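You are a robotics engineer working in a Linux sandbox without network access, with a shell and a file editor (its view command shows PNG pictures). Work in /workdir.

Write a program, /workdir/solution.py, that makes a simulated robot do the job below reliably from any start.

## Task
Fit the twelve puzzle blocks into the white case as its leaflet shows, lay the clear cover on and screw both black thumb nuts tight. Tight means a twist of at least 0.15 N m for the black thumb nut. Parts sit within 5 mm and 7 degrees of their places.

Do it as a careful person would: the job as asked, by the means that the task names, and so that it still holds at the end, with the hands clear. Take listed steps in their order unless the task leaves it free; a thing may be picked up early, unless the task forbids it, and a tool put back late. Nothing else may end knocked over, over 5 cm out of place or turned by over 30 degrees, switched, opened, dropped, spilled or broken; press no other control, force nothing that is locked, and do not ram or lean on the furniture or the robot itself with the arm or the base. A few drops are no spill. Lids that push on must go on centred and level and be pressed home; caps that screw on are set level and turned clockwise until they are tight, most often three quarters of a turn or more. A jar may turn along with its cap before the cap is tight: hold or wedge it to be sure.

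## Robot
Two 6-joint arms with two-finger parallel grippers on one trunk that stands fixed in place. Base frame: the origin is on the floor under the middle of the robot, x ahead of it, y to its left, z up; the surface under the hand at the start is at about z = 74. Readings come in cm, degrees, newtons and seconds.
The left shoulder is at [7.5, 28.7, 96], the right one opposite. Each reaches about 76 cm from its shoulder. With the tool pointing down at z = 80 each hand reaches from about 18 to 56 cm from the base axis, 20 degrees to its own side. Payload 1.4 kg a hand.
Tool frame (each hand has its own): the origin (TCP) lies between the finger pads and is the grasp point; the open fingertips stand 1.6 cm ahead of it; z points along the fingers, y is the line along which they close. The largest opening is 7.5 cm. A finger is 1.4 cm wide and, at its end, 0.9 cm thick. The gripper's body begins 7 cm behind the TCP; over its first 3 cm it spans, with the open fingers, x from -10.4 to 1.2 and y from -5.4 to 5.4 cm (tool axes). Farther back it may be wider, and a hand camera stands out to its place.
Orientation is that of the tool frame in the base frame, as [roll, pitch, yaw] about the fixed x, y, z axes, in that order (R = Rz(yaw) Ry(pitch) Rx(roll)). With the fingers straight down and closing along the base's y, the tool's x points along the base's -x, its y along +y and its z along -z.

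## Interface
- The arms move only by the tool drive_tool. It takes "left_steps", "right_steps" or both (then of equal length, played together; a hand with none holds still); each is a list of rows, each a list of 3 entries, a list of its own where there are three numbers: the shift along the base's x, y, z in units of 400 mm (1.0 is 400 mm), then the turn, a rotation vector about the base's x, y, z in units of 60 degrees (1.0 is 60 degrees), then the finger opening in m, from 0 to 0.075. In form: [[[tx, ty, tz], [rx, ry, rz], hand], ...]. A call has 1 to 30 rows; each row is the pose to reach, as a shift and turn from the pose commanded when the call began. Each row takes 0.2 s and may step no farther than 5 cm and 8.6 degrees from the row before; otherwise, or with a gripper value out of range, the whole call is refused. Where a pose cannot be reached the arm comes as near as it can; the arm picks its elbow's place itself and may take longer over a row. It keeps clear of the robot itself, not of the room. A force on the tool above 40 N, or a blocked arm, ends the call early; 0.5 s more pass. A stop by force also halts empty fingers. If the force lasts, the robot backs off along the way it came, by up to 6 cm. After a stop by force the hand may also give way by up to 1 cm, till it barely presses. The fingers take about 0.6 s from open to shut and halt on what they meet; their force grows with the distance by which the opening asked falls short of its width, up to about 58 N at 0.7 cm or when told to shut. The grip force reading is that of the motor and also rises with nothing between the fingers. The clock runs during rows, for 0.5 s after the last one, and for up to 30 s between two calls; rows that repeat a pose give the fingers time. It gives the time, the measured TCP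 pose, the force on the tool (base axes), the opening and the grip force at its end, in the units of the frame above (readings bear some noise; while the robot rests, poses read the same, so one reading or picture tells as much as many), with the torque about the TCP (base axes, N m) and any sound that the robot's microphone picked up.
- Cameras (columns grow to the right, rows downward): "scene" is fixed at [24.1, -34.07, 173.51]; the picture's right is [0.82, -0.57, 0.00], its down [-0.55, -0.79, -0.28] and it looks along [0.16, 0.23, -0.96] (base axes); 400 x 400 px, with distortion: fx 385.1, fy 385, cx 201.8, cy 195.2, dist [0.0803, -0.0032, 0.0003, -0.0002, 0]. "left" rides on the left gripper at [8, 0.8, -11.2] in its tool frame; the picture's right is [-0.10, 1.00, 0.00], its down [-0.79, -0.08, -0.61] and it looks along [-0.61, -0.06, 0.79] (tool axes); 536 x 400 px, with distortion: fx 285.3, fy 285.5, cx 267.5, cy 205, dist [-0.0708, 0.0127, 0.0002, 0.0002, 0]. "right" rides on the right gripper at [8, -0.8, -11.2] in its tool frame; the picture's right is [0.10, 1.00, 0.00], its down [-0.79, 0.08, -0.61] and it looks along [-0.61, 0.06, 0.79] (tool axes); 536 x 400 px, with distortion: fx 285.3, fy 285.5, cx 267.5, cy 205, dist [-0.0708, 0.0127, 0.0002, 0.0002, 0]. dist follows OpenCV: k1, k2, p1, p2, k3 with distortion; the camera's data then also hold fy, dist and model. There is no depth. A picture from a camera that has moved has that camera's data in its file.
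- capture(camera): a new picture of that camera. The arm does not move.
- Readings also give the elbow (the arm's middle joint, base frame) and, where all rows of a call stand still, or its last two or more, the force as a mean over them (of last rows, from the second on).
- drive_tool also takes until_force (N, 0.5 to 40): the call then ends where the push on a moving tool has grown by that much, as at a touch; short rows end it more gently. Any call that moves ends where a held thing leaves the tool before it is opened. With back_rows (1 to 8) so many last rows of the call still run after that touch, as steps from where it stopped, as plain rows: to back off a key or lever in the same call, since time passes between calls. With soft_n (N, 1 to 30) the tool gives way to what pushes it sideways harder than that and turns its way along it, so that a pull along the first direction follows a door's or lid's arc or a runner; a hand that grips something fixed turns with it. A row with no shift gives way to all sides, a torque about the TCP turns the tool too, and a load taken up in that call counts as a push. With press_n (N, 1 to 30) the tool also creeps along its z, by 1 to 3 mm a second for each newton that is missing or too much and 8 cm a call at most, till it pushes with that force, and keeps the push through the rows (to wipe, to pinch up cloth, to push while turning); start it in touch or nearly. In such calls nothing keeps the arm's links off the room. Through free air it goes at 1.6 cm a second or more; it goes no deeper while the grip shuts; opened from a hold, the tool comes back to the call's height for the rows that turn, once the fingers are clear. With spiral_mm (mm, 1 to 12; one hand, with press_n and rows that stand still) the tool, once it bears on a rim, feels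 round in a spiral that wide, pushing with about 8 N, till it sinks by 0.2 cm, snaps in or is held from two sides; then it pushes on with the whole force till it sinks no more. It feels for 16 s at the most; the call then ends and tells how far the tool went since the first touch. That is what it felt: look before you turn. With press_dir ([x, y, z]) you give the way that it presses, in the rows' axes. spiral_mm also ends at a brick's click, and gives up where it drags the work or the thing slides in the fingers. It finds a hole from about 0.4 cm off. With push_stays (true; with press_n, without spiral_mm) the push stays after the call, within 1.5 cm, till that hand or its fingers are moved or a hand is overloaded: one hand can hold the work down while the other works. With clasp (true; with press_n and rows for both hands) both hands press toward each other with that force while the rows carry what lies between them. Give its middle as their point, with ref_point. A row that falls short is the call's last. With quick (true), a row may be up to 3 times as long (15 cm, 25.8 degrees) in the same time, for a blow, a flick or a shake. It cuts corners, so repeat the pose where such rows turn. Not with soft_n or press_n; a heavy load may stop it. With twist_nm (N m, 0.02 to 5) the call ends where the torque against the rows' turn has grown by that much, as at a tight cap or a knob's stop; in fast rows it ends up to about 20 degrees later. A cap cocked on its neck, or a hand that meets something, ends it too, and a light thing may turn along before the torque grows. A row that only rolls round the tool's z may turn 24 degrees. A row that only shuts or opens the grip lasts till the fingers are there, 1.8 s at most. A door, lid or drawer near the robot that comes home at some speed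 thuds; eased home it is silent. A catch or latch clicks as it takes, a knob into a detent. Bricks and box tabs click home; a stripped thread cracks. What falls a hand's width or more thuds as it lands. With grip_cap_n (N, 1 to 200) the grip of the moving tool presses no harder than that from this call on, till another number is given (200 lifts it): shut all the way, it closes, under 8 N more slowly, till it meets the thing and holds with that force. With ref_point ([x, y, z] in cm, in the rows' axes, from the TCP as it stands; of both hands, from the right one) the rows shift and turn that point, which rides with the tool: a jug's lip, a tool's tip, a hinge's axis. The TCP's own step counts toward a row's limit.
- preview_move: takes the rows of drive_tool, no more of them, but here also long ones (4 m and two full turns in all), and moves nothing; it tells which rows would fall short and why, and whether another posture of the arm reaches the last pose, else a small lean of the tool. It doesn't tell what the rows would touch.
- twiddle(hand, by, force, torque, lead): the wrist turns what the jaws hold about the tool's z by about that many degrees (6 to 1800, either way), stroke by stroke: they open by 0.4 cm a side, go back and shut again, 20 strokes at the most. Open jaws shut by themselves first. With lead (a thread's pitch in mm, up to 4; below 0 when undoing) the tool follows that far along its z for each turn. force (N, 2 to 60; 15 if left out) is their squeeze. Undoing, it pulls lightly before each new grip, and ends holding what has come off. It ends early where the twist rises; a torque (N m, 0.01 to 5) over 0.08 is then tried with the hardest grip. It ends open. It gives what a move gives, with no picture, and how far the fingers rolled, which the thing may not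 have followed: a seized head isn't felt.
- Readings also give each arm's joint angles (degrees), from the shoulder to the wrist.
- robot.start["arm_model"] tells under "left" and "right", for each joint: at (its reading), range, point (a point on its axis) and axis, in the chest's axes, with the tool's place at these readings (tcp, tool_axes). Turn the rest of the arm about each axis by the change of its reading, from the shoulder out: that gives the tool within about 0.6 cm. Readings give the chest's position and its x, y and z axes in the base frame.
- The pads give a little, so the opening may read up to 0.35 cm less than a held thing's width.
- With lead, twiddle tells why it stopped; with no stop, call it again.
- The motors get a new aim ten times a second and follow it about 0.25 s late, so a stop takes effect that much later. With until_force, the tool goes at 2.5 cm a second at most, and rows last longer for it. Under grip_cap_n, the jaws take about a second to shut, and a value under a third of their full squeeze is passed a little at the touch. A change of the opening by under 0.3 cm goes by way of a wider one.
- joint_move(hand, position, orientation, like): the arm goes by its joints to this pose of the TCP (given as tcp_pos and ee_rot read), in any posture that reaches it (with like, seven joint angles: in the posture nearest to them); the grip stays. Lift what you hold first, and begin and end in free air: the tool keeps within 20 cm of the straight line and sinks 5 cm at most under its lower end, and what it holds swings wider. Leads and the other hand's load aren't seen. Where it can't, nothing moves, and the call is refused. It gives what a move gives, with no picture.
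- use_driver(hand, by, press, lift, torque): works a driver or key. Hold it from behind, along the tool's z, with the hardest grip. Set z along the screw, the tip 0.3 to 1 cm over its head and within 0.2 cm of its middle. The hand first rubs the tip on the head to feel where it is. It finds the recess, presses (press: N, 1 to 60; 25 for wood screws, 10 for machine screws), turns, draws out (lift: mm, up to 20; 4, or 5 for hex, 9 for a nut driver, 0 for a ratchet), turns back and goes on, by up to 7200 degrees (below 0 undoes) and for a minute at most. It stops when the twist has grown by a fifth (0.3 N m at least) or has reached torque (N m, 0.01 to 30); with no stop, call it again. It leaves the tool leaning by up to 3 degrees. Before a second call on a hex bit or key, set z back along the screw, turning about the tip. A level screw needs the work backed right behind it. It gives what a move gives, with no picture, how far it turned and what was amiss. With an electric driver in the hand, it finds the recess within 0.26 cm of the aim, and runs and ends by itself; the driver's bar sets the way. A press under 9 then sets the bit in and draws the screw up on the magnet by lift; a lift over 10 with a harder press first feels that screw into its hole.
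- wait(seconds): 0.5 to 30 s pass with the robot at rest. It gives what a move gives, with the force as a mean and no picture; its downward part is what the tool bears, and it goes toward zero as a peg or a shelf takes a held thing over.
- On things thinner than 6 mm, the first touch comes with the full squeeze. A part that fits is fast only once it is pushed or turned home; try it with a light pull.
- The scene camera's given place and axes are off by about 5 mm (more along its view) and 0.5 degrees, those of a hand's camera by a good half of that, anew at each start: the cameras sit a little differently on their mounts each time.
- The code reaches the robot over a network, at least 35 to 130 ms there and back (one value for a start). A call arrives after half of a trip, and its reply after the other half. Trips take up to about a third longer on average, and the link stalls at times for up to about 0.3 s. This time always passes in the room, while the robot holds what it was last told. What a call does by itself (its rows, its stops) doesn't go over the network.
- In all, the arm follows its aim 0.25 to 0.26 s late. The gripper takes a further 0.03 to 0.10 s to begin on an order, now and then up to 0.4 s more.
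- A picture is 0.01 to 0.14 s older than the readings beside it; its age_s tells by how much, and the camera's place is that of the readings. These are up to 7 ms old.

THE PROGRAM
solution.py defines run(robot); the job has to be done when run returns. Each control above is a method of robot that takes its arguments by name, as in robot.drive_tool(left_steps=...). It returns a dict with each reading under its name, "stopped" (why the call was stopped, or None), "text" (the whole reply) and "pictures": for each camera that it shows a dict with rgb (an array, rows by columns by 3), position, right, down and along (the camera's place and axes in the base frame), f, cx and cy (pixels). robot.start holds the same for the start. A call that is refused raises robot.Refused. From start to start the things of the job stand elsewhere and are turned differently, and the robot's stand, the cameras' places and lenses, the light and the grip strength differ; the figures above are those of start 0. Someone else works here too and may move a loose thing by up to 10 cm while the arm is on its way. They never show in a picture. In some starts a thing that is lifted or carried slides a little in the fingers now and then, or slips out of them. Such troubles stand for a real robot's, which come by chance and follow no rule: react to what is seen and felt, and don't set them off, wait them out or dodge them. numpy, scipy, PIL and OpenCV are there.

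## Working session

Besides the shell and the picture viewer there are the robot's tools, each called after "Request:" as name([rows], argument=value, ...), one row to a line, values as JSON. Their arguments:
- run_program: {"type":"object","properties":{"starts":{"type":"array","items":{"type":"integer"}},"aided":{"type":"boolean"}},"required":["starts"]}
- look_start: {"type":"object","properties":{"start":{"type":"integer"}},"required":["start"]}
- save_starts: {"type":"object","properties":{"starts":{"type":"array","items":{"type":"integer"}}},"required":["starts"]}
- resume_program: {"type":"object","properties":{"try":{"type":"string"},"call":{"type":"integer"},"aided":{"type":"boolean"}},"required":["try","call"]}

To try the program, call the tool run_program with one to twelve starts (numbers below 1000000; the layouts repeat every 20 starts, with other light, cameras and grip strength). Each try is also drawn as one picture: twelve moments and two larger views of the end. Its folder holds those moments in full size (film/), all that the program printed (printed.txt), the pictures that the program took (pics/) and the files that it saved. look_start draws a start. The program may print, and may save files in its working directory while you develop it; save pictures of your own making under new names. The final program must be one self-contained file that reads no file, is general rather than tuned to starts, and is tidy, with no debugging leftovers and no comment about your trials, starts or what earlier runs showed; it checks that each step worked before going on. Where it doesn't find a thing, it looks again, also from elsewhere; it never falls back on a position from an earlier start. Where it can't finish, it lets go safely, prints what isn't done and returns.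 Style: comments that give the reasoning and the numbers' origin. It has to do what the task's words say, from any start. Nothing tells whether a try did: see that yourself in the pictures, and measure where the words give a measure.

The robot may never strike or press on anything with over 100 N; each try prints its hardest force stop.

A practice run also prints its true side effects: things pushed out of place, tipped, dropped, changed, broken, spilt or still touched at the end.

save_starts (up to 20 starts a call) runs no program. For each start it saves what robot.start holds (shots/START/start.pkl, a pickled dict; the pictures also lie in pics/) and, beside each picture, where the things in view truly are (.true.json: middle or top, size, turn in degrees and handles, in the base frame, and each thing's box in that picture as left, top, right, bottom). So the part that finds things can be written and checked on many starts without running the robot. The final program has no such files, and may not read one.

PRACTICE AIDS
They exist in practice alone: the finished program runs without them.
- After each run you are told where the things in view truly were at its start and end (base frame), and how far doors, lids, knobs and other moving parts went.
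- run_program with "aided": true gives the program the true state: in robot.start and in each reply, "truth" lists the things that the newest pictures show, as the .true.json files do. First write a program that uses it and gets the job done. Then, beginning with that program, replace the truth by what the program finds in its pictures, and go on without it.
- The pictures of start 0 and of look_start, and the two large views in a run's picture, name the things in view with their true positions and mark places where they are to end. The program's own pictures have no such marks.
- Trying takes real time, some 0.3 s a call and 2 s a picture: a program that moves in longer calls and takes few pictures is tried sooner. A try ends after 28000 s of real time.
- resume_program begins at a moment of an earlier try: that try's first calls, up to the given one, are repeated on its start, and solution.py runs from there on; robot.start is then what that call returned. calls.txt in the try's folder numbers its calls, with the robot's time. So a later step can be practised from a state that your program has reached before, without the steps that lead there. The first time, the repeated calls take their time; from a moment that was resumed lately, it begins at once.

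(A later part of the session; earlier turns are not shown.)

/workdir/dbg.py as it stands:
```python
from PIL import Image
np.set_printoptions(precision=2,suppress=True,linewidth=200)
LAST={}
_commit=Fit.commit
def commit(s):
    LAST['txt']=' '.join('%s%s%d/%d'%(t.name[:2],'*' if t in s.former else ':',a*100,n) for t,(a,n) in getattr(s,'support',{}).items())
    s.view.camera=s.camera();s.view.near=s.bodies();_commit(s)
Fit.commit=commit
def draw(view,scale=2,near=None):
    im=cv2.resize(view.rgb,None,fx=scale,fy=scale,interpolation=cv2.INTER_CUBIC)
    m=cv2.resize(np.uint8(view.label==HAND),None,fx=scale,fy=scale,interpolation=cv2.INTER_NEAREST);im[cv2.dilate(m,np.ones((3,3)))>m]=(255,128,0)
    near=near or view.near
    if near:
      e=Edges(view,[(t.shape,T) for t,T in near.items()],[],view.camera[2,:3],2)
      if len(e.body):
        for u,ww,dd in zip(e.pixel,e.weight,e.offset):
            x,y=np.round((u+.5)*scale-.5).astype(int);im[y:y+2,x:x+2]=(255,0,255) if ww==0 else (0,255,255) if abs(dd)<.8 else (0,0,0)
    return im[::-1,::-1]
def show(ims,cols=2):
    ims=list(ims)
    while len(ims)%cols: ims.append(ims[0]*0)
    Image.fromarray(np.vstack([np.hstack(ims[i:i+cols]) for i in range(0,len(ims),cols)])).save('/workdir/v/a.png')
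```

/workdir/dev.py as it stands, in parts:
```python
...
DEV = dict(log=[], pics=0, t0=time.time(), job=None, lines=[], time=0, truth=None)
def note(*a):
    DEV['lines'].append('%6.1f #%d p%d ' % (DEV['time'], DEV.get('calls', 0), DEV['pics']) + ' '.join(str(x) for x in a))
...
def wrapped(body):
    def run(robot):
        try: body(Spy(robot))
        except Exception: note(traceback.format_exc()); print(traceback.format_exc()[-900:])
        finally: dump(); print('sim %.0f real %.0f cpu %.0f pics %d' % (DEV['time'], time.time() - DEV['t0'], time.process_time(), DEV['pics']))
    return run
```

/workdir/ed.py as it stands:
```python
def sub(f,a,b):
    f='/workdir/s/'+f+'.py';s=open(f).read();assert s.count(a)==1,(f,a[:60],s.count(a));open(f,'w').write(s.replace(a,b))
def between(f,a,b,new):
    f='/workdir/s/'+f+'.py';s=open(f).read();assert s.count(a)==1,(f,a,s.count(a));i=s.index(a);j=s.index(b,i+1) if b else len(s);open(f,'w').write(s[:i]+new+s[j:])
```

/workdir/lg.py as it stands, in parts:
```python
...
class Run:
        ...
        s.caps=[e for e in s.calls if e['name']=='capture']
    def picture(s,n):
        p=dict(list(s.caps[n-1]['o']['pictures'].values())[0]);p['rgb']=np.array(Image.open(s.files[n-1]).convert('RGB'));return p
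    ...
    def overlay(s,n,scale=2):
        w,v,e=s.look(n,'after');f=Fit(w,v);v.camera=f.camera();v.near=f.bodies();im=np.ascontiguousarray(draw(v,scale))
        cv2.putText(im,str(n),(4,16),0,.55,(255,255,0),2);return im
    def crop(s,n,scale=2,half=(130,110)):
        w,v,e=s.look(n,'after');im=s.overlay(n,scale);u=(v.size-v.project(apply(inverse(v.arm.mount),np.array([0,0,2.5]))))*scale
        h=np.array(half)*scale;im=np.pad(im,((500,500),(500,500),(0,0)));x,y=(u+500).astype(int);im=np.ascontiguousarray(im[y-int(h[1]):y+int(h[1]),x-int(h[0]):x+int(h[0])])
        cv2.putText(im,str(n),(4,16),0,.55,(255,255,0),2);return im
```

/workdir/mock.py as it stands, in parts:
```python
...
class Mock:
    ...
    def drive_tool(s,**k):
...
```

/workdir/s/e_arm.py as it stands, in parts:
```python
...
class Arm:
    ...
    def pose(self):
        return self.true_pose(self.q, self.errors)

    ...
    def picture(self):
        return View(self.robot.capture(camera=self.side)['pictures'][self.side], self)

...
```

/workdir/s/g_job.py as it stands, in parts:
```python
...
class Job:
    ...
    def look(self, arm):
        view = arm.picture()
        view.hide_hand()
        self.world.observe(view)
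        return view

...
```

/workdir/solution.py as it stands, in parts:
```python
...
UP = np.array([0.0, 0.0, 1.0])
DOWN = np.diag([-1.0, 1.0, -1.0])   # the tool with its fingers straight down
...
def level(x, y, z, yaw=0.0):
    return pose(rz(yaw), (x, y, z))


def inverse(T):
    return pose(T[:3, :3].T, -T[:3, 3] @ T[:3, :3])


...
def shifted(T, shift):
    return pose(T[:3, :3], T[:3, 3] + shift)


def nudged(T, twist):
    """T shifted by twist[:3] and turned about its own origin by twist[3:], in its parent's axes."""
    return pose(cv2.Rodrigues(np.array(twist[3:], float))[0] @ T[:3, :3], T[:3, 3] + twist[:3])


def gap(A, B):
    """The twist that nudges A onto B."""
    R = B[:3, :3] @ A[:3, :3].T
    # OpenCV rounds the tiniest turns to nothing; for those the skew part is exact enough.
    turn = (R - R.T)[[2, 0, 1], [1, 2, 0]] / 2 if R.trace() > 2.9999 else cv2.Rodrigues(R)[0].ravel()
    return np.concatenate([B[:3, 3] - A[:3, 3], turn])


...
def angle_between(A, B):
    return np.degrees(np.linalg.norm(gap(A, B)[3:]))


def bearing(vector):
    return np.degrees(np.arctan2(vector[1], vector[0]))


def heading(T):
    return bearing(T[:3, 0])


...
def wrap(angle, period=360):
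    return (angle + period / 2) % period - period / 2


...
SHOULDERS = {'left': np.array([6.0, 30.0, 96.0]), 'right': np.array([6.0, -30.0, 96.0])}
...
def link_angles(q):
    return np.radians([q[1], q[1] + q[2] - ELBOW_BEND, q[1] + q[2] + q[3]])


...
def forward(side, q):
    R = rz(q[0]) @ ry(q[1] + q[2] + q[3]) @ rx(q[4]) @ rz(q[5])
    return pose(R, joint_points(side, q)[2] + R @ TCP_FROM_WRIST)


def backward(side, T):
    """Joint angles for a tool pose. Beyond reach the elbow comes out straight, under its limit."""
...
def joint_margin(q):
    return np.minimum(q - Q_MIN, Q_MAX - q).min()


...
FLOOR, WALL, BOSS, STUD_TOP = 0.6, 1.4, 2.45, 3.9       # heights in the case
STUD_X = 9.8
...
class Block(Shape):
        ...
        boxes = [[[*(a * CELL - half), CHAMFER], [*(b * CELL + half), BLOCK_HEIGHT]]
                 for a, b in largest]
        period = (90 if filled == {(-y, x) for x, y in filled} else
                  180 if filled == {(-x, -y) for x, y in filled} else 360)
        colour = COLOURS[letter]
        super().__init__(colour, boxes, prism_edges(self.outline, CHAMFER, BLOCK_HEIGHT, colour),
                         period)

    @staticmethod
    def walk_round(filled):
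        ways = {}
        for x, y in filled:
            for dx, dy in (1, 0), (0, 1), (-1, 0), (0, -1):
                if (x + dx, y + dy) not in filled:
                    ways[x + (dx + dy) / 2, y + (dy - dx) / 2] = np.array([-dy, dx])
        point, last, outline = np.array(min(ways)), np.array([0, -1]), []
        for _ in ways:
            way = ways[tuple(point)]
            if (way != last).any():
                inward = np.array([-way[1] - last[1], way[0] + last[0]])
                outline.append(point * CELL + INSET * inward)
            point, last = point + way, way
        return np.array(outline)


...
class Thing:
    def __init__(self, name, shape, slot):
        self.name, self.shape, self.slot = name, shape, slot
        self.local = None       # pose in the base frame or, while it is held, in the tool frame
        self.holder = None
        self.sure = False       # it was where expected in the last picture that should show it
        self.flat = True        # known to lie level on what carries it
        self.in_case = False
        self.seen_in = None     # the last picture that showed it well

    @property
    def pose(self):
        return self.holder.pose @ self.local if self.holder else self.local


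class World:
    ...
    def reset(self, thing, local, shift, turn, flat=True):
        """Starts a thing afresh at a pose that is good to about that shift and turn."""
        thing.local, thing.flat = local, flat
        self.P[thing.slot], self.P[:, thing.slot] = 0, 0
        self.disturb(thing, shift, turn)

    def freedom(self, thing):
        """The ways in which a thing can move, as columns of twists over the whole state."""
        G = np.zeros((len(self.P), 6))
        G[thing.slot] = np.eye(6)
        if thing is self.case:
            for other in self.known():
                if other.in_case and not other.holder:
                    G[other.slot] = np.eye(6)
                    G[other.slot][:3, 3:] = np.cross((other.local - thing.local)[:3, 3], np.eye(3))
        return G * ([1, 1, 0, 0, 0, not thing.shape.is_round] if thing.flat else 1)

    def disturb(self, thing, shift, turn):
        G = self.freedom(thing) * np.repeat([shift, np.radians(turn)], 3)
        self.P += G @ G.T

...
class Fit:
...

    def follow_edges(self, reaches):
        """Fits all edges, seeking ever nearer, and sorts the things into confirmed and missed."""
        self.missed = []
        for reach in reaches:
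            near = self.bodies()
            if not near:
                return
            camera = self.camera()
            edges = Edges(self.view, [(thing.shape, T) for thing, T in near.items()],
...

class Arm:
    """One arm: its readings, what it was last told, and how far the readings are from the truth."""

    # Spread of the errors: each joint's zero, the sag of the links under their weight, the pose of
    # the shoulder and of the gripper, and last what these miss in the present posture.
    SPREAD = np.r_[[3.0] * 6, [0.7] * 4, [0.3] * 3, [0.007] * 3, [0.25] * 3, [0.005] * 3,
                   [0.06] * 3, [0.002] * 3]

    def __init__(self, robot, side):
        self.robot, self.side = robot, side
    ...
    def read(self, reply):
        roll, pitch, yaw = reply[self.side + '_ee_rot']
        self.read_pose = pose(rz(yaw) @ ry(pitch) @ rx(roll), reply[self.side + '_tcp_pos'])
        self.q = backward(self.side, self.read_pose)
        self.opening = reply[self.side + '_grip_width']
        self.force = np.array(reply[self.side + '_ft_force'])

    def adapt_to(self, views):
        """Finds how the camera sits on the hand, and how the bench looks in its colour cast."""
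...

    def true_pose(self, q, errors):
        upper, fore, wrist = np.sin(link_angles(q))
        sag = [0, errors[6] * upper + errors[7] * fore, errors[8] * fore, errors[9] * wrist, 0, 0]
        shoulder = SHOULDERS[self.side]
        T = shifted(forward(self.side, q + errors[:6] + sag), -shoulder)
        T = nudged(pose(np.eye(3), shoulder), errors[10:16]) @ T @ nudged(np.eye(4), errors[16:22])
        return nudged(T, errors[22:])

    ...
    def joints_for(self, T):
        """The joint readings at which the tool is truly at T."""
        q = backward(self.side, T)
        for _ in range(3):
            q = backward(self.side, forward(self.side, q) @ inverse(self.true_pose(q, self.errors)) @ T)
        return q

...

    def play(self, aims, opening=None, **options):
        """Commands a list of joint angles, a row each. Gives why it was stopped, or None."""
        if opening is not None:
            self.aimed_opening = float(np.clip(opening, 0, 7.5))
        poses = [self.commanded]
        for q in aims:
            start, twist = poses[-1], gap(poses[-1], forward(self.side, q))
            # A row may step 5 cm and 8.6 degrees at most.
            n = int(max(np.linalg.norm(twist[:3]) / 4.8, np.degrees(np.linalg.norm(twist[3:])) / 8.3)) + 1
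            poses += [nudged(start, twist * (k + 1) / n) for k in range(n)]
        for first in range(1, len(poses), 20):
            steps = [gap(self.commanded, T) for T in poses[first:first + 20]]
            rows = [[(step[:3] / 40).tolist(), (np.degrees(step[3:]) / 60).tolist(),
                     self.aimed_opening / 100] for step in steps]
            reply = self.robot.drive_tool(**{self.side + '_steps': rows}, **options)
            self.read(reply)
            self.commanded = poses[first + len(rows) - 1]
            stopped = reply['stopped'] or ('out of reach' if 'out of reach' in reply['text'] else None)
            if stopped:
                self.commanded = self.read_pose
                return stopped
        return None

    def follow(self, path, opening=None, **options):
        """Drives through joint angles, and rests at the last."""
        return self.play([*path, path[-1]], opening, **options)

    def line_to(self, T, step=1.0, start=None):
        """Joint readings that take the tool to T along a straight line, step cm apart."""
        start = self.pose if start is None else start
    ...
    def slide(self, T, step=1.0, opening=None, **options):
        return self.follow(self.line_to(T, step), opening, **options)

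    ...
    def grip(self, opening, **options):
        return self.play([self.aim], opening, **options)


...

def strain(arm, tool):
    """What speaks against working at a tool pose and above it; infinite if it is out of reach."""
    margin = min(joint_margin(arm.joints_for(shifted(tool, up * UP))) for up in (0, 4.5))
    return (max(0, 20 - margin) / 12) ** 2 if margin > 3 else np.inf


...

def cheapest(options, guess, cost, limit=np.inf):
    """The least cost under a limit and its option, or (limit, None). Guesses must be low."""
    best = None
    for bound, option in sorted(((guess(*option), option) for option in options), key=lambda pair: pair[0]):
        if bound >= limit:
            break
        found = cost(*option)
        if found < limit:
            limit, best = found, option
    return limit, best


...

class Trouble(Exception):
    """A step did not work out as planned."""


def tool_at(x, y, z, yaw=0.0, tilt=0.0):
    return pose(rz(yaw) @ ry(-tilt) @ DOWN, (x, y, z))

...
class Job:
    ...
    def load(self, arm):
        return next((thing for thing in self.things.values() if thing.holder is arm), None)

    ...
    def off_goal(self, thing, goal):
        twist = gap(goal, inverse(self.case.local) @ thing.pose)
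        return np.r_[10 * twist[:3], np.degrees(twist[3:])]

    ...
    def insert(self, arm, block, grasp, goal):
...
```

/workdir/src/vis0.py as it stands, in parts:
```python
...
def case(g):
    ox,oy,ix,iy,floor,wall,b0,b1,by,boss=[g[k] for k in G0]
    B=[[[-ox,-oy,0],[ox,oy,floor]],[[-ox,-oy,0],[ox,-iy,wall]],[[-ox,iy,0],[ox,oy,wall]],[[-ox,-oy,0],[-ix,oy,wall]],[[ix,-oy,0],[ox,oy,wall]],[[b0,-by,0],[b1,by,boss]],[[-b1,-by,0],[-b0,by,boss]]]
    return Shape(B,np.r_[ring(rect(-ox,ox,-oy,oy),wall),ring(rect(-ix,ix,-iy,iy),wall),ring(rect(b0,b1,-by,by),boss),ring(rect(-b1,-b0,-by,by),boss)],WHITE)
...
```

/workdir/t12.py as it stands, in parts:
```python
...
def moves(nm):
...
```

```bash
cd /workdir; grep -v "look .*rough" runs/010_start1/notes.txt | head -22| cut -c1-250; python3 - <<'EOF'
from lg import *
r=Run('010_9')
for e in r.calls:
    if e['name']=='twiddle':
        print(e['n'],[k for k in e['o'] if not k.startswith(('left','right'))]); print(e['o']['text'][-700:] if e['n']>82 else e['o']['text']); print(e['o']['left_moment'], e['o']['left_ft_force'])
        if e['n']>83: break
show([r.crop(n,2,(130,100)) for n in (31,35,36,37,41,42)],3)
EOF
```

```text
  53.7 #30 p14 MOVE cover right w 1.4 yaw 180 tilt 0 None
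  89.7 #33 p15 look 15 r  0.3s ca:90/315 co:100/128 fi:86/22
  93.0 #35 p16 look 16 r  0.2s ca:80/254 co:100/135 fi:83/18
  93.0 #35 p16 land [-3.49 -0.63 -5.18]
  96.2 #37 p17 look 17 r  0.3s ca:84/257 co:100/145 fi:26/15
  96.2 #37 p17 land [-7.54 -2.09 -4.28]
  98.5 #38 p17 STOPPED drive_tool stopped in row 6 (right hand): the force on the tool passed its limit at 40 N (the readings are from after the stop); the commanded pose is now the measured one
  98.5 #39 p18 look 18 r  0.2s ca:70/234 fi:92/13
  98.5 #39 p18 land [ -6.73  -5.92 -17.92]
 102.0 #41 p19 look 19 r  0.4s 
 102.0 #41 p19 land [-13.81  -7.94 -19.56]
 103.9 #42 p19 STOPPED drive_tool stopped in row 4 (right hand): the arm was blocked (hand on something outside); the commanded pose is now the measured one
 103.9 #42 p19 down [-14.59  -8.36  -3.89]
 105.0 #43 p19 gripped 1.31
 106.7 #45 p20 look 20 r  0.3s ca:79/279 co:100/94 fi:46/13
 106.7 #45 p20 Traceback (most recent call last):
  File "solution.py", line 1658, in run
    try: body(Spy(robot))
         ~~~~^^^^^^^^^^^^
  File "solution.py", line 1664, in body
    job.lay_cover(); dump()
    ~~~~~~~~~~~~~^^
82 ['stopped', 'text', 'time', 'chest position', 'chest axes', 'fingers rolled', 'strokes']
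time: 176.9
left_tcp_pos: [31.17, 8.78, 79.14]
left_ee_rot: [-178.2, 1.9, 148.8]
left_ft_force: [0.4, -0.4, -0.5]
left_mean force: [-0.46, 0.29, -0.51]
left_moment: [-0.03, 0.03, -0.02]
left_grip_width: 3.9
left_grip_force: 0.0
left_joint angles: [38.4, 32.3, 0.0, 108.0, 37.6, 88.5, 7.2]
left_elbow: [18.75, 20.06, 118.59]
right_tcp_pos: [21.43, -38.21, 96.85]
right_ee_rot: [-178.8, -2.8, 152.8]
right_ft_force: [0.5, -0.2, 0.1]
right_mean force: [0.2, -0.01, 0.01]
right_moment: [-0.02, 0.0, 0.02]
right_grip_width: 1.91
right_grip_force: 0.0
right_joint angles: [-27.0, -9.0, 0.0, 116.0, 75.8, 91.2, 0.2]
right_elbow: [4.28, -29.06, 122.14]
chest position: [0.0, 0.01, 96.0]
chest axes: [[1.0, 0.0, 0.0], [0.0, 1.0, 0.0], [0.0, 0.0, 1.0]]
fingers rolled: 180.0
strokes: 3
[-0.03, 0.03, -0.02] [0.4, -0.4, -0.5]
84 ['stopped', 'text', 'time', 'chest position', 'chest axes', 'fingers rolled', 'strokes']
2]
left_ft_force: [-0.3, -0.2, 0.9]
left_mean force: [-0.36, 0.12, -0.32]
left_moment: [0.0, -0.03, -0.01]
left_grip_width: 3.9
left_grip_force: 0.0
left_joint angles: [37.0, 32.9, 0.0, 107.1, 37.5, 87.4, 7.2]
left_elbow: [18.96, 20.25, 118.38]
right_tcp_pos: [21.41, -38.22, 96.85]
right_ee_rot: [-178.8, -2.8, 152.8]
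right_ft_force: [-0.3, 0.4, 0.4]
right_mean force: [-0.06, -0.13, -0.14]
right_moment: [0.02, -0.01, 0.01]
right_grip_width: 1.91
right_grip_force: 0.0
right_joint angles: [-27.0, -9.1, 0.0, 116.1, 75.8, 91.1, 0.2]
right_elbow: [4.28, -29.06, 122.14]
chest position: [0.0, 0.01, 96.0]
chest axes: [[1.0, 0.0, 0.0], [0.0, 1.0, 0.0], [0.0, 0.0, 1.0]]
fingers rolled: 180.0
strokes: 3
[0.0, -0.03, -0.01] [-0.3, -0.2, 0.9]
```

View /workdir/v/a.png

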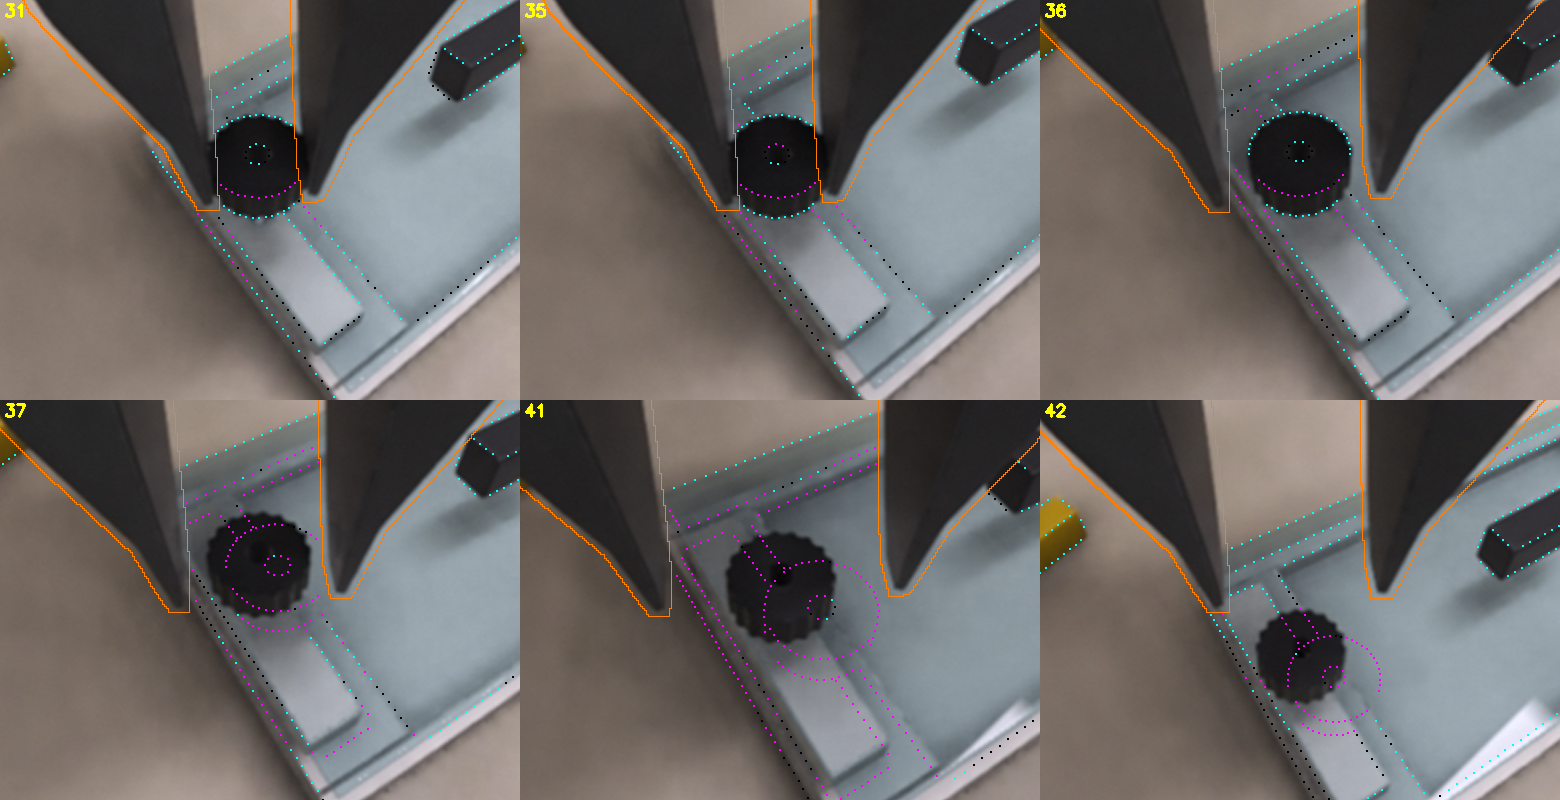

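```bash
cd /workdir; python3 - <<'EOF'
from t12 import *
r=Run('010_1')
for m in moves('010_1'):
    if m['n']>=31: print(m['n'],len(m['aims']),'aim',m['aims'][-1],'q',m['q1'],m['o']['right_ft_force'],m['o']['right_tcp_pos'],m['o']['right_elbow'],m['o']['text'][:m['o']['text'].find('time:')][:200])
w,v,e=r.look(17,'after');print(w.leaflet[:3,3],w.bench[:3,3],w.arms[1].errors[:10],w.arms[1].pose[:3,3])
show([r.overlay(n,1) for n in (15,16,17,18)],2)
EOF
ls runs/010_start1/film
```

```text
31 20 aim [ 30.8   68.54  33.67  74.68  -2.28 -54.04] q [ 30.58  68.44  33.58  74.16  -2.16 -53.59] [-3.5, -1.5, -0.2] [51.19, -6.68, 82.19] [28.85, -16.53, 105.73] 
32 3 aim [ 31.97  70.16  31.98  74.69  -2.33 -55.14] q [ 31.71  69.94  31.93  74.53  -2.37 -55.06] [-0.4, -1.2, -0.3] [50.93, -5.67, 81.61] [28.97, -16.12, 104.76] 
34 11 aim [ 31.98  75.16  29.52  72.23  -2.41 -55.09] q [ 32.03  75.03  30.28  71.85  -2.16 -54.98] [0.5, 0.7, -0.1] [51.15, -5.26, 77.89] [29.35, -15.36, 102.96] 
36 11 aim [ 31.78  77.63  23.8   75.42  -2.54 -55.11] q [ 31.91  77.71  24.55  75.25  -2.53 -55.02] [1.4, 0.6, 0.0] [51.27, -5.19, 78.02] [29.54, -15.23, 101.77] 
38 11 aim [ 31.61  82.29  13.76  80.52  -2.46 -55.2 ] q [ 31.85  78.6   26.24  73.19  -1.43 -55.01] [3.3, 1.5, -1.4] [51.35, -5.58, 76.55] [29.81, -15.14, 101.09] 
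40 12 aim [ 31.3   78.79  13.76  82.    -3.94 -55.39] q [ 31.61  77.46  28.85  73.14  -2.9  -55.31] [-13.9, -8.0, -2.5] [50.63, -5.79, 76.39] [29.44, -15.65, 101.92] 
42 11 aim [ 31.4   79.81  13.76  79.52  -3.57 -55.27] q [ 31.68  77.84  29.35  72.51  -2.71 -55.24] [3.9, 1.3, 0.6] [50.55, -5.83, 75.85] [29.77, -15.54, 101.45] 
43 1 aim [ 31.4   79.81  13.76  79.52  -3.57 -55.27] q [ 31.65  78.09  27.89  72.72  -2.75 -55.33] [2.7, 1.9, 0.8] [50.96, -5.59, 76.23] [29.77, -15.54, 101.45] 
44 5 aim [ 31.36  76.42  13.76  81.92  -3.62 -55.36] q [ 31.61  76.75  26.97  73.96  -3.01 -55.32] [-10.0, -6.1, -3.6] [51.21, -5.39, 77.79] [29.68, -15.45, 101.88] 
[58.58 -5.27 74.  ] [58.58 -5.07 74.  ] [-0.59  0.27  0.7   2.47  2.08 -2.6   0.45  0.01  0.02  0.64] [51.13 -6.7  78.09]
00_0s.png
01_7s.png
02_13s.png
03_21s.png
04_28s.png
05_34s.png
06_41s.png
07_50s.png
08_88s.png
09_96s.png
10_102s.png
11_107s.png
```

View /workdir/runs/010_start1/film.png

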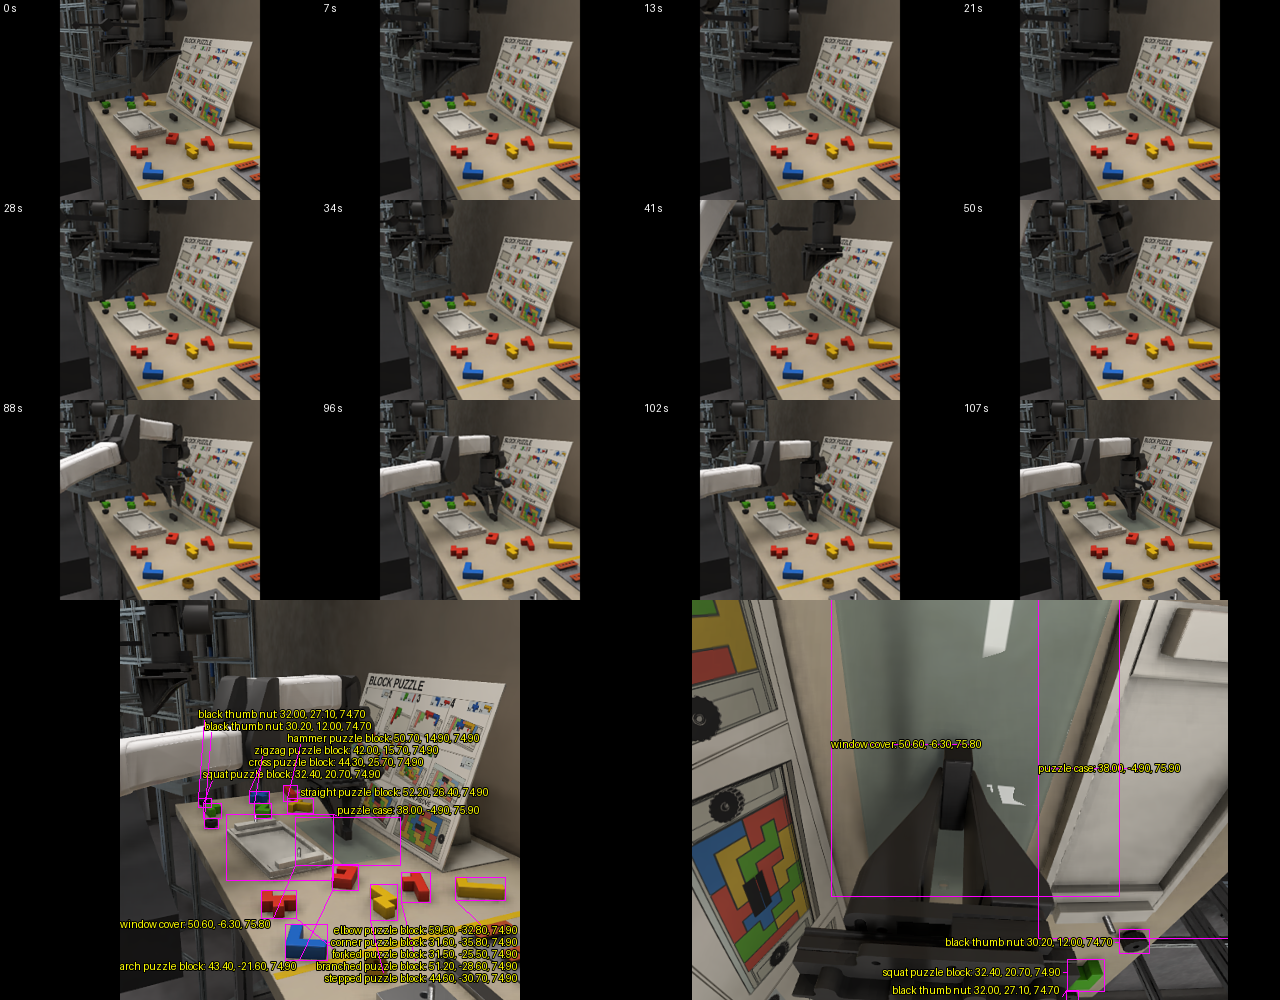

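```bash
cd /workdir; cat > /tmp/p.py <<'EOF'
import sys; sys.path.insert(0,'/workdir')
from ed import *
sub('g_job','''class Trouble(Exception):
    """A step did not work out as planned."""


''','')
sub('e_arm','''class Arm:
''','''class Trouble(Exception):
    """A step did not work out as planned."""


class Arm:
''')
between('e_arm','    def true_pose(','    @property\n    def pose','''    @staticmethod
    def joint_errors(q, errors):
        upper, fore, wrist = np.sin(link_angles(q))
        return errors[:6] + [0, errors[6] * upper + errors[7] * fore, errors[8] * fore,
                             errors[9] * wrist, 0, 0]

    def mountings(self, errors):
        """The errors of the chain's foot and of its end, as poses to multiply it with."""
        shoulder = pose(np.eye(3), SHOULDERS[self.side])
        return nudged(shoulder, errors[10:16]) @ inverse(shoulder), nudged(np.eye(4), errors[16:22])

    def true_pose(self, q, errors):
        foot, end = self.mountings(errors)
        return nudged(foot @ forward(self.side, q + self.joint_errors(q, errors)) @ end, errors[22:])

''')
between('e_arm','        q = backward(self.side, T)\n        for _ in range(3)','    def picture','''        foot, end = self.mountings(self.errors)
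        true = backward(self.side, inverse(foot) @ nudged(T, -self.errors[22:]) @ inverse(end))
        return true - self.joint_errors(true - self.errors[:6], self.errors)

''')
between('e_arm','    def play(','    def follow','''    def play(self, aims, opening=None, **options):
        """Commands a list of joint angles, a row each. Gives why it was stopped, or None."""
        if min(map(joint_margin, aims)) < min(0, joint_margin(self.aim) - 0.1):
            raise Trouble('the %s arm does not reach that far' % self.side)
        if opening is not None:
            self.aimed_opening = float(np.clip(opening, 0, 7.5))
        poses = [self.commanded]
        for q in aims:
            start, twist = poses[-1], gap(poses[-1], forward(self.side, q))
            # A row may step 5 cm and 8.6 degrees at most.
            n = int(max(np.linalg.norm(twist[:3]) / 4.8, np.degrees(np.linalg.norm(twist[3:])) / 8.3)) + 1
            poses += [nudged(start, twist * (k + 1) / n) for k in range(n)]
        while len(poses) > 1:
            # A rotation vector tells the way round only for less than half a turn.
            turned = np.cumsum([angle_between(a, b) for a, b in zip(poses, poses[1:31])])
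            steps = [gap(self.commanded, T) for T in poses[1:1 + np.sum(turned < 175)]]
            rows = [[(step[:3] / 40).tolist(), (np.degrees(step[3:]) / 60).tolist(),
                     self.aimed_opening / 100] for step in steps]
            reply = self.robot.drive_tool(**{self.side + '_steps': rows}, **options)
            self.read(reply)
            poses = poses[len(rows):]
            self.commanded = poses[0]
            stopped = reply['stopped'] or ('out of reach' if 'out of reach' in reply['text'] else None)
            if stopped:
                self.commanded = self.read_pose
                return stopped
        return None

''')
sub('e_arm',"        self.force = np.array(reply[self.side + '_ft_force'])\n","        self.force = np.array(reply[self.side + '_ft_force'])\n        self.moment = np.array(reply[self.side + '_moment'])\n")
between('f_plan','def strain(','def cheapest','''def joint_strain(q):
    """What speaks against a posture. A nearly straight elbow has no reach left to correct with."""
    if joint_margin(q) < 3 or q[2] < 29:
        return np.inf
    return (max(0, 20 - joint_margin(q)) / 12) ** 2 + (max(0, 43 - q[2]) / 6) ** 2


def strain(arm, tool):
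    """What speaks against working at a tool pose and above it; infinite if it is out of reach."""
    return max(joint_strain(arm.joints_for(shifted(tool, up * UP))) for up in (0, 4.5))


def least_strain(arm, tool):
    """A quick guess at the strain that errs on the low side."""
    return joint_strain(arm.joints_for(tool))


''')
sub('d_world','''    def freedom(self, thing):''','''    def put_in_case(self, thing, place, shift, turn):
        """Starts a thing afresh at a place in the case, whose errors it then shares."""
        thing.holder, thing.in_case = None, True
        self.reset(thing, self.case.local @ place, 0, 0, flat=False)
        link = self.carried(thing)
        self.P[thing.slot] = link @ self.P[self.case.slot]
        self.P[:, thing.slot] = self.P[:, self.case.slot] @ link.T
        self.disturb(thing, shift, turn)

    def carried(self, thing):
        """How a twist of the case moves a thing in it."""
        link = np.eye(6)
        link[:3, 3:] = np.cross((thing.local - self.case.local)[:3, 3], np.eye(3))
        return link

    def freedom(self, thing):''')
sub('d_world','''                    G[other.slot] = np.eye(6)
                    G[other.slot][:3, 3:] = np.cross((other.local - thing.local)[:3, 3], np.eye(3))
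''','''                    G[other.slot] = self.carried(other)
''')
EOF
python3 /tmp/p.py
cat > mkstate.py <<'EOF'
"""mkstate.py RUN PIC -> x/state.py (restore(robot) gives the job as it was just before that look); prints the call to resume at."""
import sys,zlib,base64
from lg import *
r=Run(sys.argv[1]);n=int(sys.argv[2]);e=[e for e in r.looks if e['n']==n][0]
s=base64.b64encode(zlib.compress(pickle.dumps((e['before'],e['side'])))).decode()
open('x/state.py','w').write('''import zlib, base64
STATE = %r
def restore(robot):
    snap, side = pickle.loads(zlib.decompress(base64.b64decode(STATE)))
    job = Job(robot); w = job.world
    for arm, d in zip(job.arms, snap['arms']): arm.__dict__.update(d); arm.read(robot.start)
    w.P = snap['P'].astype(float); w.P += 1e-9 * np.diag(np.diag(w.P) > 0); w.leaflet, w.bench = snap['leaflet'], snap['bench']
    for n, d in snap['things'].items():
        w.things[n].__dict__.update(d); w.things[n].holder = {None: None, 'left': job.arms[0], 'right': job.arms[1]}[d['holder']]
    job.active = job.arms[side == 'right']; job.look(job.active)
    return job, job.active
'''%s)
print(os.path.basename(r.dir),'call',r.caps[n-1]['n'])
EOF
cat > build.sh <<'EOF'
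#!/bin/bash
# build.sh [experiment.py...]: solution.py = parts + wrapper + experiments
cd /workdir; cat s/?_*.py > solution.py
if [ -n "$1" ]; then cat dev.py "$@" >> solution.py; fi
python3 -m py_compile solution.py && wc -l solution.py
EOF
python3 mkstate.py 010_9 35; sed -n 78,84p runs/010_start9/calls.txt | cut -c1-150
cat > x/e5.py <<'EOF'
def tru(word):
    return [(t['centre'], t.get('yaw')) for t in (DEV['truth'] or []) if word in t['name']]
def body(robot):
    job, arm = restore(robot); w = job.world; nut = job.load(arm); grip = nut.local.copy(); grip[:3, :3] = DOWN
    left = 1 if (job.case.local @ [1, 0, 0, 0])[1] > 0 else -1
    goal = level(left * STUD_X, 0, STUD_TOP - 0.6)
    note('local', nut.local[:3, 3], tru('nut'), tru('case'))
    az = bearing(nut.pose[:3, 3] - SHOULDERS[arm.side])
    def tool(yaw, dz=0):
        c = (job.case.local @ goal)[:3, 3]
        return level(*c, az + yaw) @ level(0, 0, dz) @ inverse(grip)
    y0 = wrap(heading(arm.pose) - 180 - az)
    for i in range(16):
        stop = arm.follow([arm.joints_for(tool(y, -0.2)) for y in np.arange(y0 - 8, -81, -8)], twist_nm=0.3)
        note('stroke', i, stop, 'q', arm.q, 'M', arm.moment, 'F', arm.force, 'off', 10 * (arm.pose - tool(-80))[:3, 3], 'grip', arm.opening)
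        y1 = wrap(heading(arm.pose) - 180 - az)
        arm.grip(3.6)
        if nut.holder: w.put_in_case(nut, goal, 0.03, 0.3)
        w.disturb(nut, 0.03, 0); w.disturb(w.case, 0.1, 1)
        job.look(arm); note('  nut', job.off_goal(nut, goal), tru('nut')[:2], tru('case'))
        if stop and i > 1: break
        arm.follow([arm.joints_for(tool(y, 0)) for y in np.arange(y1 + 8, 81, 8)] + [arm.joints_for(tool(80))])
        job.look(arm); note('  nut', job.off_goal(nut, goal), 'off', 10 * (arm.pose - tool(80))[:3, 3])
        goal[2, 3] = (inverse(job.case.local) @ nut.pose)[2, 3]
        arm.grip(0, grip_cap_n=25); y0 = 80
    arm.slide(shifted(arm.pose, 4 * UP), 0.7, 4); job.look(arm)
run = wrapped(body)
EOF
./build.sh x/state.py x/e5.py
```

```text
010_start9 call 81
78 157.4 s drive_tool
79 157.6 s capture
80 159.4 s drive_tool
81 159.4 s capture
82 176.9 s twiddle
83 176.9 s capture
84 194.9 s twiddle
1729 solution.py
```

Request:
resume_program(try="010_start9", call=81, aided=true)

```text
start 9: the program ran to its end; ended at 346 s after 92 calls; force stops 0; side effects: none; picture: runs/011_start9/film.png
truly, at the start (base frame, cm): puzzle case middle [30.6, -0.4, 75.9], turned -94.0 degrees; straight puzzle block middle [44.2, 30.0, 74.9], turned 116.0 degrees; squat puzzle block middle [24.1, 26.4, 74.9], turned -78.0 degrees; branched puzzle block middle [50.6, -29.6, 74.9], turned -98.0 degrees; corner puzzle block middle [42.7, -29.9, 74.9], turned 1.0 degrees; elbow puzzle block middle [61.4, -30.3, 74.9], turned 169.0 degrees; cross puzzle block middle [40.0, 22.5, 74.9], turned 100.0 degrees; forked puzzle block middle [49.2, -19.3, 74.9], turned 46.0 degrees; zigzag puzzle block middle [31.3, 25.5, 74.9], turned 87.0 degrees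; arch puzzle block middle [34.0, -28.3, 74.9], turned 163.0 degrees; hammer puzzle block middle [46.3, 14.7, 74.9], turned -76.0 degrees; stair puzzle block middle [23.6, 17.7, 74.9], turned 130.0 degrees; stepped puzzle block middle [34.8, -18.4, 74.9], turned -160.0 degrees; window cover middle [45.9, -1.9, 75.1], turned -87.0 degrees; black thumb nut middle [35.1, 17.0, 74.7], turned -94.0 degrees; black thumb nut middle [49.7, 22.4, 74.7], turned -9.0 degrees
truly, at the end (base frame, cm): puzzle case middle [30.4, 0.0, 75.9], turned -102.0 degrees; straight puzzle block middle [44.2, 30.0, 74.9], turned 116.0 degrees; squat puzzle block middle [24.1, 26.4, 74.9], turned -78.0 degrees; branched puzzle block middle [50.6, -29.6, 74.9], turned -98.0 degrees; corner puzzle block middle [42.7, -29.9, 74.9], turned 1.0 degrees; elbow puzzle block middle [61.4, -30.3, 74.9], turned 169.0 degrees; cross puzzle block middle [40.0, 22.5, 74.9], turned 100.0 degrees; forked puzzle block middle [49.2, -19.3, 74.9], turned 46.0 degrees; zigzag puzzle block middle [31.3, 25.5, 74.9], turned 87.0 degrees; arch puzzle block middle [34.0, -28.3, 74.9], turned 163.0 degrees; hammer puzzle block middle [46.3, 14.7, 74.9], turned -76.0 degrees; stair puzzle block middle [23.6, 17.7, 74.9], turned 130.0 degrees; stepped puzzle block middle [34.8, -18.4, 74.9], turned -160.0 degrees; window cover middle [30.4, -0.1, 77.5], turned -102.0 degrees; black thumb nut middle [32.5, 9.6, 77.5], turned -160.0 degrees; black thumb nut middle [49.7, 22.4, 74.7], turned -9.0 degrees
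sim 346 real 536 cpu 11 pics 33
```

```bash
cd /workdir; grep -v "look " runs/011_start9/notes.txt | cut -c1-260
```

```text
   0.0 #3 p3 local [-0.17 -0.    2.16] [([31.4, 9.4, 78.1], -127.0), ([49.7, 22.4, 74.7], -9.0)] [([30.6, -0.4, 76.0], -94.0)]
 162.2 #4 p3 stroke 0 None q [-46.26  26.53 116.61  34.42   2.53  65.95] M [0.11 0.25 0.04] F [ 0.9 -1.8  2.4] off [ 1.34 -0.78  0.94] grip 2.45
 163.1 #6 p4   nut [ 0.41  0.05  0.16 -0.02  0.14  0.  ] [([31.4, 9.4, 78.1], 153.0), ([49.7, 22.4, 74.7], -9.0)] [([30.7, -0.3, 75.9], -94.0)]
 168.5 #8 p5   nut [-0.05  0.38  0.58 -0.76 -0.68 -0.01] off [-1.74 -0.75 -1.6 ]
 175.2 #10 p5 stroke 1 None q [-46.44  26.37 117.42  34.16   1.93  70.6 ] M [0.05 0.07 0.01] F [0.7 0.1 1.4] off [ 0.89  1.45 -1.76] grip 2.48
 176.2 #12 p6   nut [ 0.1   0.33  0.1  -0.66 -0.46 -0.  ] [([31.4, 9.4, 78.1], -6.0), ([49.7, 22.4, 74.7], -9.0)] [([30.7, -0.3, 75.9], -94.0)]
 181.7 #14 p7   nut [ 0.08  0.32 -0.03 -0.65 -0.55  0.01] off [-0.46  0.62 -2.39]
 188.2 #16 p7 stroke 2 None q [-46.37  26.36 117.32  34.18   2.22  70.95] M [0.   0.11 0.05] F [0.7 0.  0.1] off [ 1.2   0.52 -1.85] grip 2.42
 189.2 #18 p8   nut [ 0.06  0.37 -0.12 -0.59 -0.43 -0.04] [([31.5, 9.4, 78.0], -165.0), ([49.7, 22.4, 74.7], -9.0)] [([30.8, -0.3, 75.9], -94.0)]
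 194.7 #20 p9   nut [ 0.09  0.32 -0.32 -0.55 -0.6  -0.03] off [-0.35 -0.37 -1.64]
 201.2 #22 p9 stroke 3 None q [-46.33  26.46 117.27  34.16   2.13  70.9 ] M [-0.01  0.12 -0.01] F [ 1.  -0.8  2.5] off [ 0.45  0.68 -1.72] grip 2.5
 202.2 #24 p10   nut [ 0.06  0.4  -0.13 -0.43 -0.57 -0.1 ] [([31.5, 9.5, 78.0], 37.0), ([49.7, 22.4, 74.7], -9.0)] [([30.8, -0.3, 75.9], -94.0)]
 207.7 #26 p11   nut [ 0.13  0.32 -0.39 -0.38 -0.71 -0.11] off [-0.26 -0.11 -2.63]
 214.2 #28 p11 stroke 4 None q [-46.21  26.56 117.21  34.13   2.33  70.42] M [-0.04 -0.15  0.02] F [ 0.8 -0.3  2.9] off [ 0.34  0.41 -1.65] grip 2.45
 215.2 #30 p12   nut [ 0.09  0.4  -0.15 -0.27 -0.66 -0.15] [([31.5, 9.5, 77.9], -122.0), ([49.7, 22.4, 74.7], -9.0)] [([30.8, -0.3, 75.9], -94.0)]
 220.6 #32 p13   nut [ 0.16  0.31 -0.4  -0.43 -0.81 -0.16] off [-0.09 -0.07 -2.03]
 227.1 #34 p13 stroke 5 None q [-46.16  26.83 117.09  33.94   2.23  71.07] M [-0.1   0.05  0.01] F [ 0.8 -0.6 -0.3] off [ 1.56  0.04 -2.28] grip 2.43
 228.0 #36 p14   nut [ 0.13  0.4  -0.14 -0.29 -0.79 -0.2 ] [([31.7, 9.5, 77.9], 79.0), ([49.7, 22.4, 74.7], -9.0)] [([31.0, -0.2, 75.9], -94.0)]
 233.5 #38 p15   nut [ 0.22  0.27 -0.42 -0.4  -0.93 -0.24] off [-1.19  0.04 -1.41]
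 240.4 #40 p15 stroke 6 None q [-45.87  26.74 117.09  34.08   2.14  71.26] M [0.03 0.03 0.06] F [ 0.9 -0.1  2.8] off [ 0.73  1.06 -1.41] grip 2.46
 241.4 #42 p16   nut [ 0.14  0.38 -0.19 -0.33 -0.85 -0.23] [([31.7, 9.5, 77.9], -79.0), ([49.7, 22.4, 74.7], -9.0)] [([31.0, -0.2, 75.9], -94.0)]
 246.8 #44 p17   nut [ 0.19  0.28 -0.43 -0.32 -0.95 -0.26] off [-0.36 -0.28 -1.62]
 253.3 #46 p17 stroke 7 None q [-45.86  27.   116.99  33.91   2.14  71.17] M [-0.09  0.    0.05] F [ 1.  -0.5  2.4] off [ 1.    0.69 -2.09] grip 2.44
 254.6 #48 p18   nut [ 0.11  0.38 -0.21 -0.26 -0.86 -0.26] [([31.8, 9.5, 77.8], 122.0), ([49.7, 22.4, 74.7], -9.0)] [([31.0, -0.2, 75.9], -95.0)]
 260.1 #50 p19   nut [ 0.19  0.3  -0.46 -0.36 -0.92 -0.31] off [-0.63  0.22 -2.41]
 266.5 #52 p19 stroke 8 None q [-45.82  27.12 116.77  33.97   2.23  71.  ] M [-0.08 -0.05  0.05] F [ 0.7 -0.1 -0.1] off [ 0.64  0.15 -1.54] grip 2.41
 267.5 #54 p20   nut [ 0.12  0.38 -0.17 -0.35 -0.81 -0.22] [([31.9, 9.5, 77.8], -37.0), ([49.7, 22.4, 74.7], -9.0)] [([31.0, -0.2, 75.9], -95.0)]
 272.8 #56 p21   nut [ 0.21  0.28 -0.42 -0.44 -0.88 -0.22] off [-0.55 -0.57 -1.34]
 279.3 #58 p21 stroke 9 None q [-45.63  27.23 116.65  34.34   2.15  71.41] M [-0.09 -0.02  0.01] F [-0.9  0.6  1.6] off [ 0.29  1.51 -1.11] grip 2.43
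 280.2 #60 p22   nut [ 0.15  0.34 -0.16 -0.44 -0.73 -0.12] [([31.8, 9.6, 77.7], 165.0), ([49.7, 22.4, 74.7], -9.0)] [([31.0, -0.2, 75.9], -95.0)]
 285.8 #62 p23   nut [ 0.22  0.32 -0.38 -0.6  -0.71 -0.15] off [ 0.7   0.26 -1.27]
 292.1 #64 p23 stroke 10 None q [-45.67  27.22 116.91  33.85   2.28  71.56] M [0.02 0.04 0.01] F [-0.8 -1.2  1.2] off [ 0.55  0.58 -1.61] grip 2.47
 293.1 #66 p24   nut [ 0.07  0.33 -0.2  -0.6  -0.58 -0.1 ] [([31.8, 9.6, 77.7], 7.0), ([49.7, 22.4, 74.7], -9.0)] [([31.0, -0.2, 75.9], -95.0)]
 298.5 #68 p25   nut [ 0.14  0.27 -0.4  -0.86 -0.68 -0.15] off [ 0.19  0.91 -1.75]
 304.9 #70 p25 stroke 11 None q [-45.66  27.15 117.07  33.63   2.33  71.36] M [-0.01  0.    0.03] F [0.2 0.  1.6] off [ 0.34  0.73 -1.78] grip 2.49
 305.9 #72 p26   nut [-0.02  0.32 -0.24 -0.87 -0.55 -0.06] [([31.8, 9.6, 77.6], -152.0), ([49.7, 22.4, 74.7], -9.0)] [([31.0, -0.1, 75.9], -95.0)]
 311.4 #74 p27   nut [ 0.1   0.27 -0.54 -0.84 -0.53 -0.09] off [-1.34 -0.52 -2.  ]
 317.9 #76 p27 stroke 12 None q [-45.42  27.42 117.02  33.67   1.9   71.62] M [-0.09 -0.04  0.04] F [ 0.7  0.7 -0.4] off [ 1.27  2.22 -2.  ] grip 2.44
 318.8 #78 p28   nut [-0.03  0.3  -0.2  -0.77 -0.46 -0.11] [([31.9, 9.7, 77.6], 48.0), ([49.7, 22.4, 74.7], -9.0)] [([31.1, 0.0, 75.9], -95.0)]
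 324.3 #80 p29   nut [ 0.06  0.25 -0.44 -0.9  -0.52 -0.14] off [-0.98 -0.05 -1.84]
 330.8 #82 p29 stroke 13 None q [-45.39  27.4  117.07  33.52   1.97  71.74] M [0.02 0.12 0.03] F [ 0.1 -0.5  1.8] off [ 1.07  1.13 -1.51] grip 2.46
 331.8 #84 p30   nut [-0.06  0.29 -0.2  -0.85 -0.4  -0.19] [([32.0, 9.7, 77.5], -109.0), ([49.7, 22.4, 74.7], -9.0)] [([31.1, 0.0, 75.9], -95.0)]
 337.3 #86 p31   nut [ 0.03  0.23 -0.45 -0.94 -0.51 -0.14] off [-0.87 -0.03 -0.88]
 342.7 #88 p31 STOPPED drive_tool stopped in row 10 (left hand): the torque grew by the amount asked; the commanded pose is now the measured one
 342.7 #88 p31 stroke 14 stopped in row 10 (left hand): the torque grew by the amount asked; the commanded pose is now the measured one q [-36.56  32.84 107.67  36.65   1.98 -11.25] M [-0.04 -0.07 -0.12] F [-0.5  0.  -0.5] off [ 1.77 -1.93 -0.38] grip 2.41
 343.7 #90 p32   nut [ 0.02  0.31  0.02 -1.38 -0.17 -0.14] [([32.5, 9.6, 77.5], -160.0), ([49.7, 22.4, 74.7], -9.0)] [([30.4, 0.0, 75.9], -102.0)]
```

```bash
cd /workdir; ls runs/011_start9/pics | head -5; ls runs/011_start9/pics/*.png | wc -l; sed -n '80,85p;165,175p' runs/011_start9/calls.txt; python3 mkstate.py 011_9 31
cat > x/e6.py <<'EOF'
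def tru(word):
    return [(t['centre'], t.get('yaw')) for t in (DEV['truth'] or []) if word in t['name']]
def body(robot):
    job, arm = restore(robot); w = job.world; nut = job.things['second nut']; grip = pose(DOWN, [-0.17, 0, 2.16])
    goal = inverse(job.case.local) @ nut.local; c = nut.local[:3, 3].copy()
    az = bearing(nut.pose[:3, 3] - SHOULDERS[arm.side])
    def tool(yaw, dz=0):
        return level(*c, az + yaw) @ level(0, 0, dz) @ inverse(grip)
    arm.grip(0, grip_cap_n=25)
    arm.follow([arm.joints_for(tool(y, -0.1)) for y in np.arange(76, 59, -4)])
    for y in np.arange(56, 5, -3):
        arm.follow([arm.joints_for(tool(y, -0.1))] * 2)
        arm.picture()
        note(y, 'yaw %.1f' % wrap(heading(arm.pose) - 180 - az), 'M', arm.moment, 'F', arm.force, tru('nut')[:1], tru('case'))
    arm.grip(4); arm.slide(shifted(arm.pose, 4 * UP), 0.7, 4); job.look(arm); note(tru('nut')[:1], tru('case'))
run = wrapped(body)
EOF
./build.sh x/state.py x/e6.py
```

```text
100_left.json
100_left.png
101_left.json
101_left.png
102_right.json
34
80 158.8 s drive_tool
81 158.8 s capture
82 158.9 s capture
83 159.0 s capture
84 159.1 s capture
85 162.2 s drive_tool
165 331.8 s capture
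166 337.3 s drive_tool
167 337.4 s capture
168 339.1 s drive_tool
169 342.7 s drive_tool
170 343.7 s drive_tool
171 343.7 s capture
172 346.1 s drive_tool
173 346.1 s capture
011_start9 call 86
1718 solution.py
```

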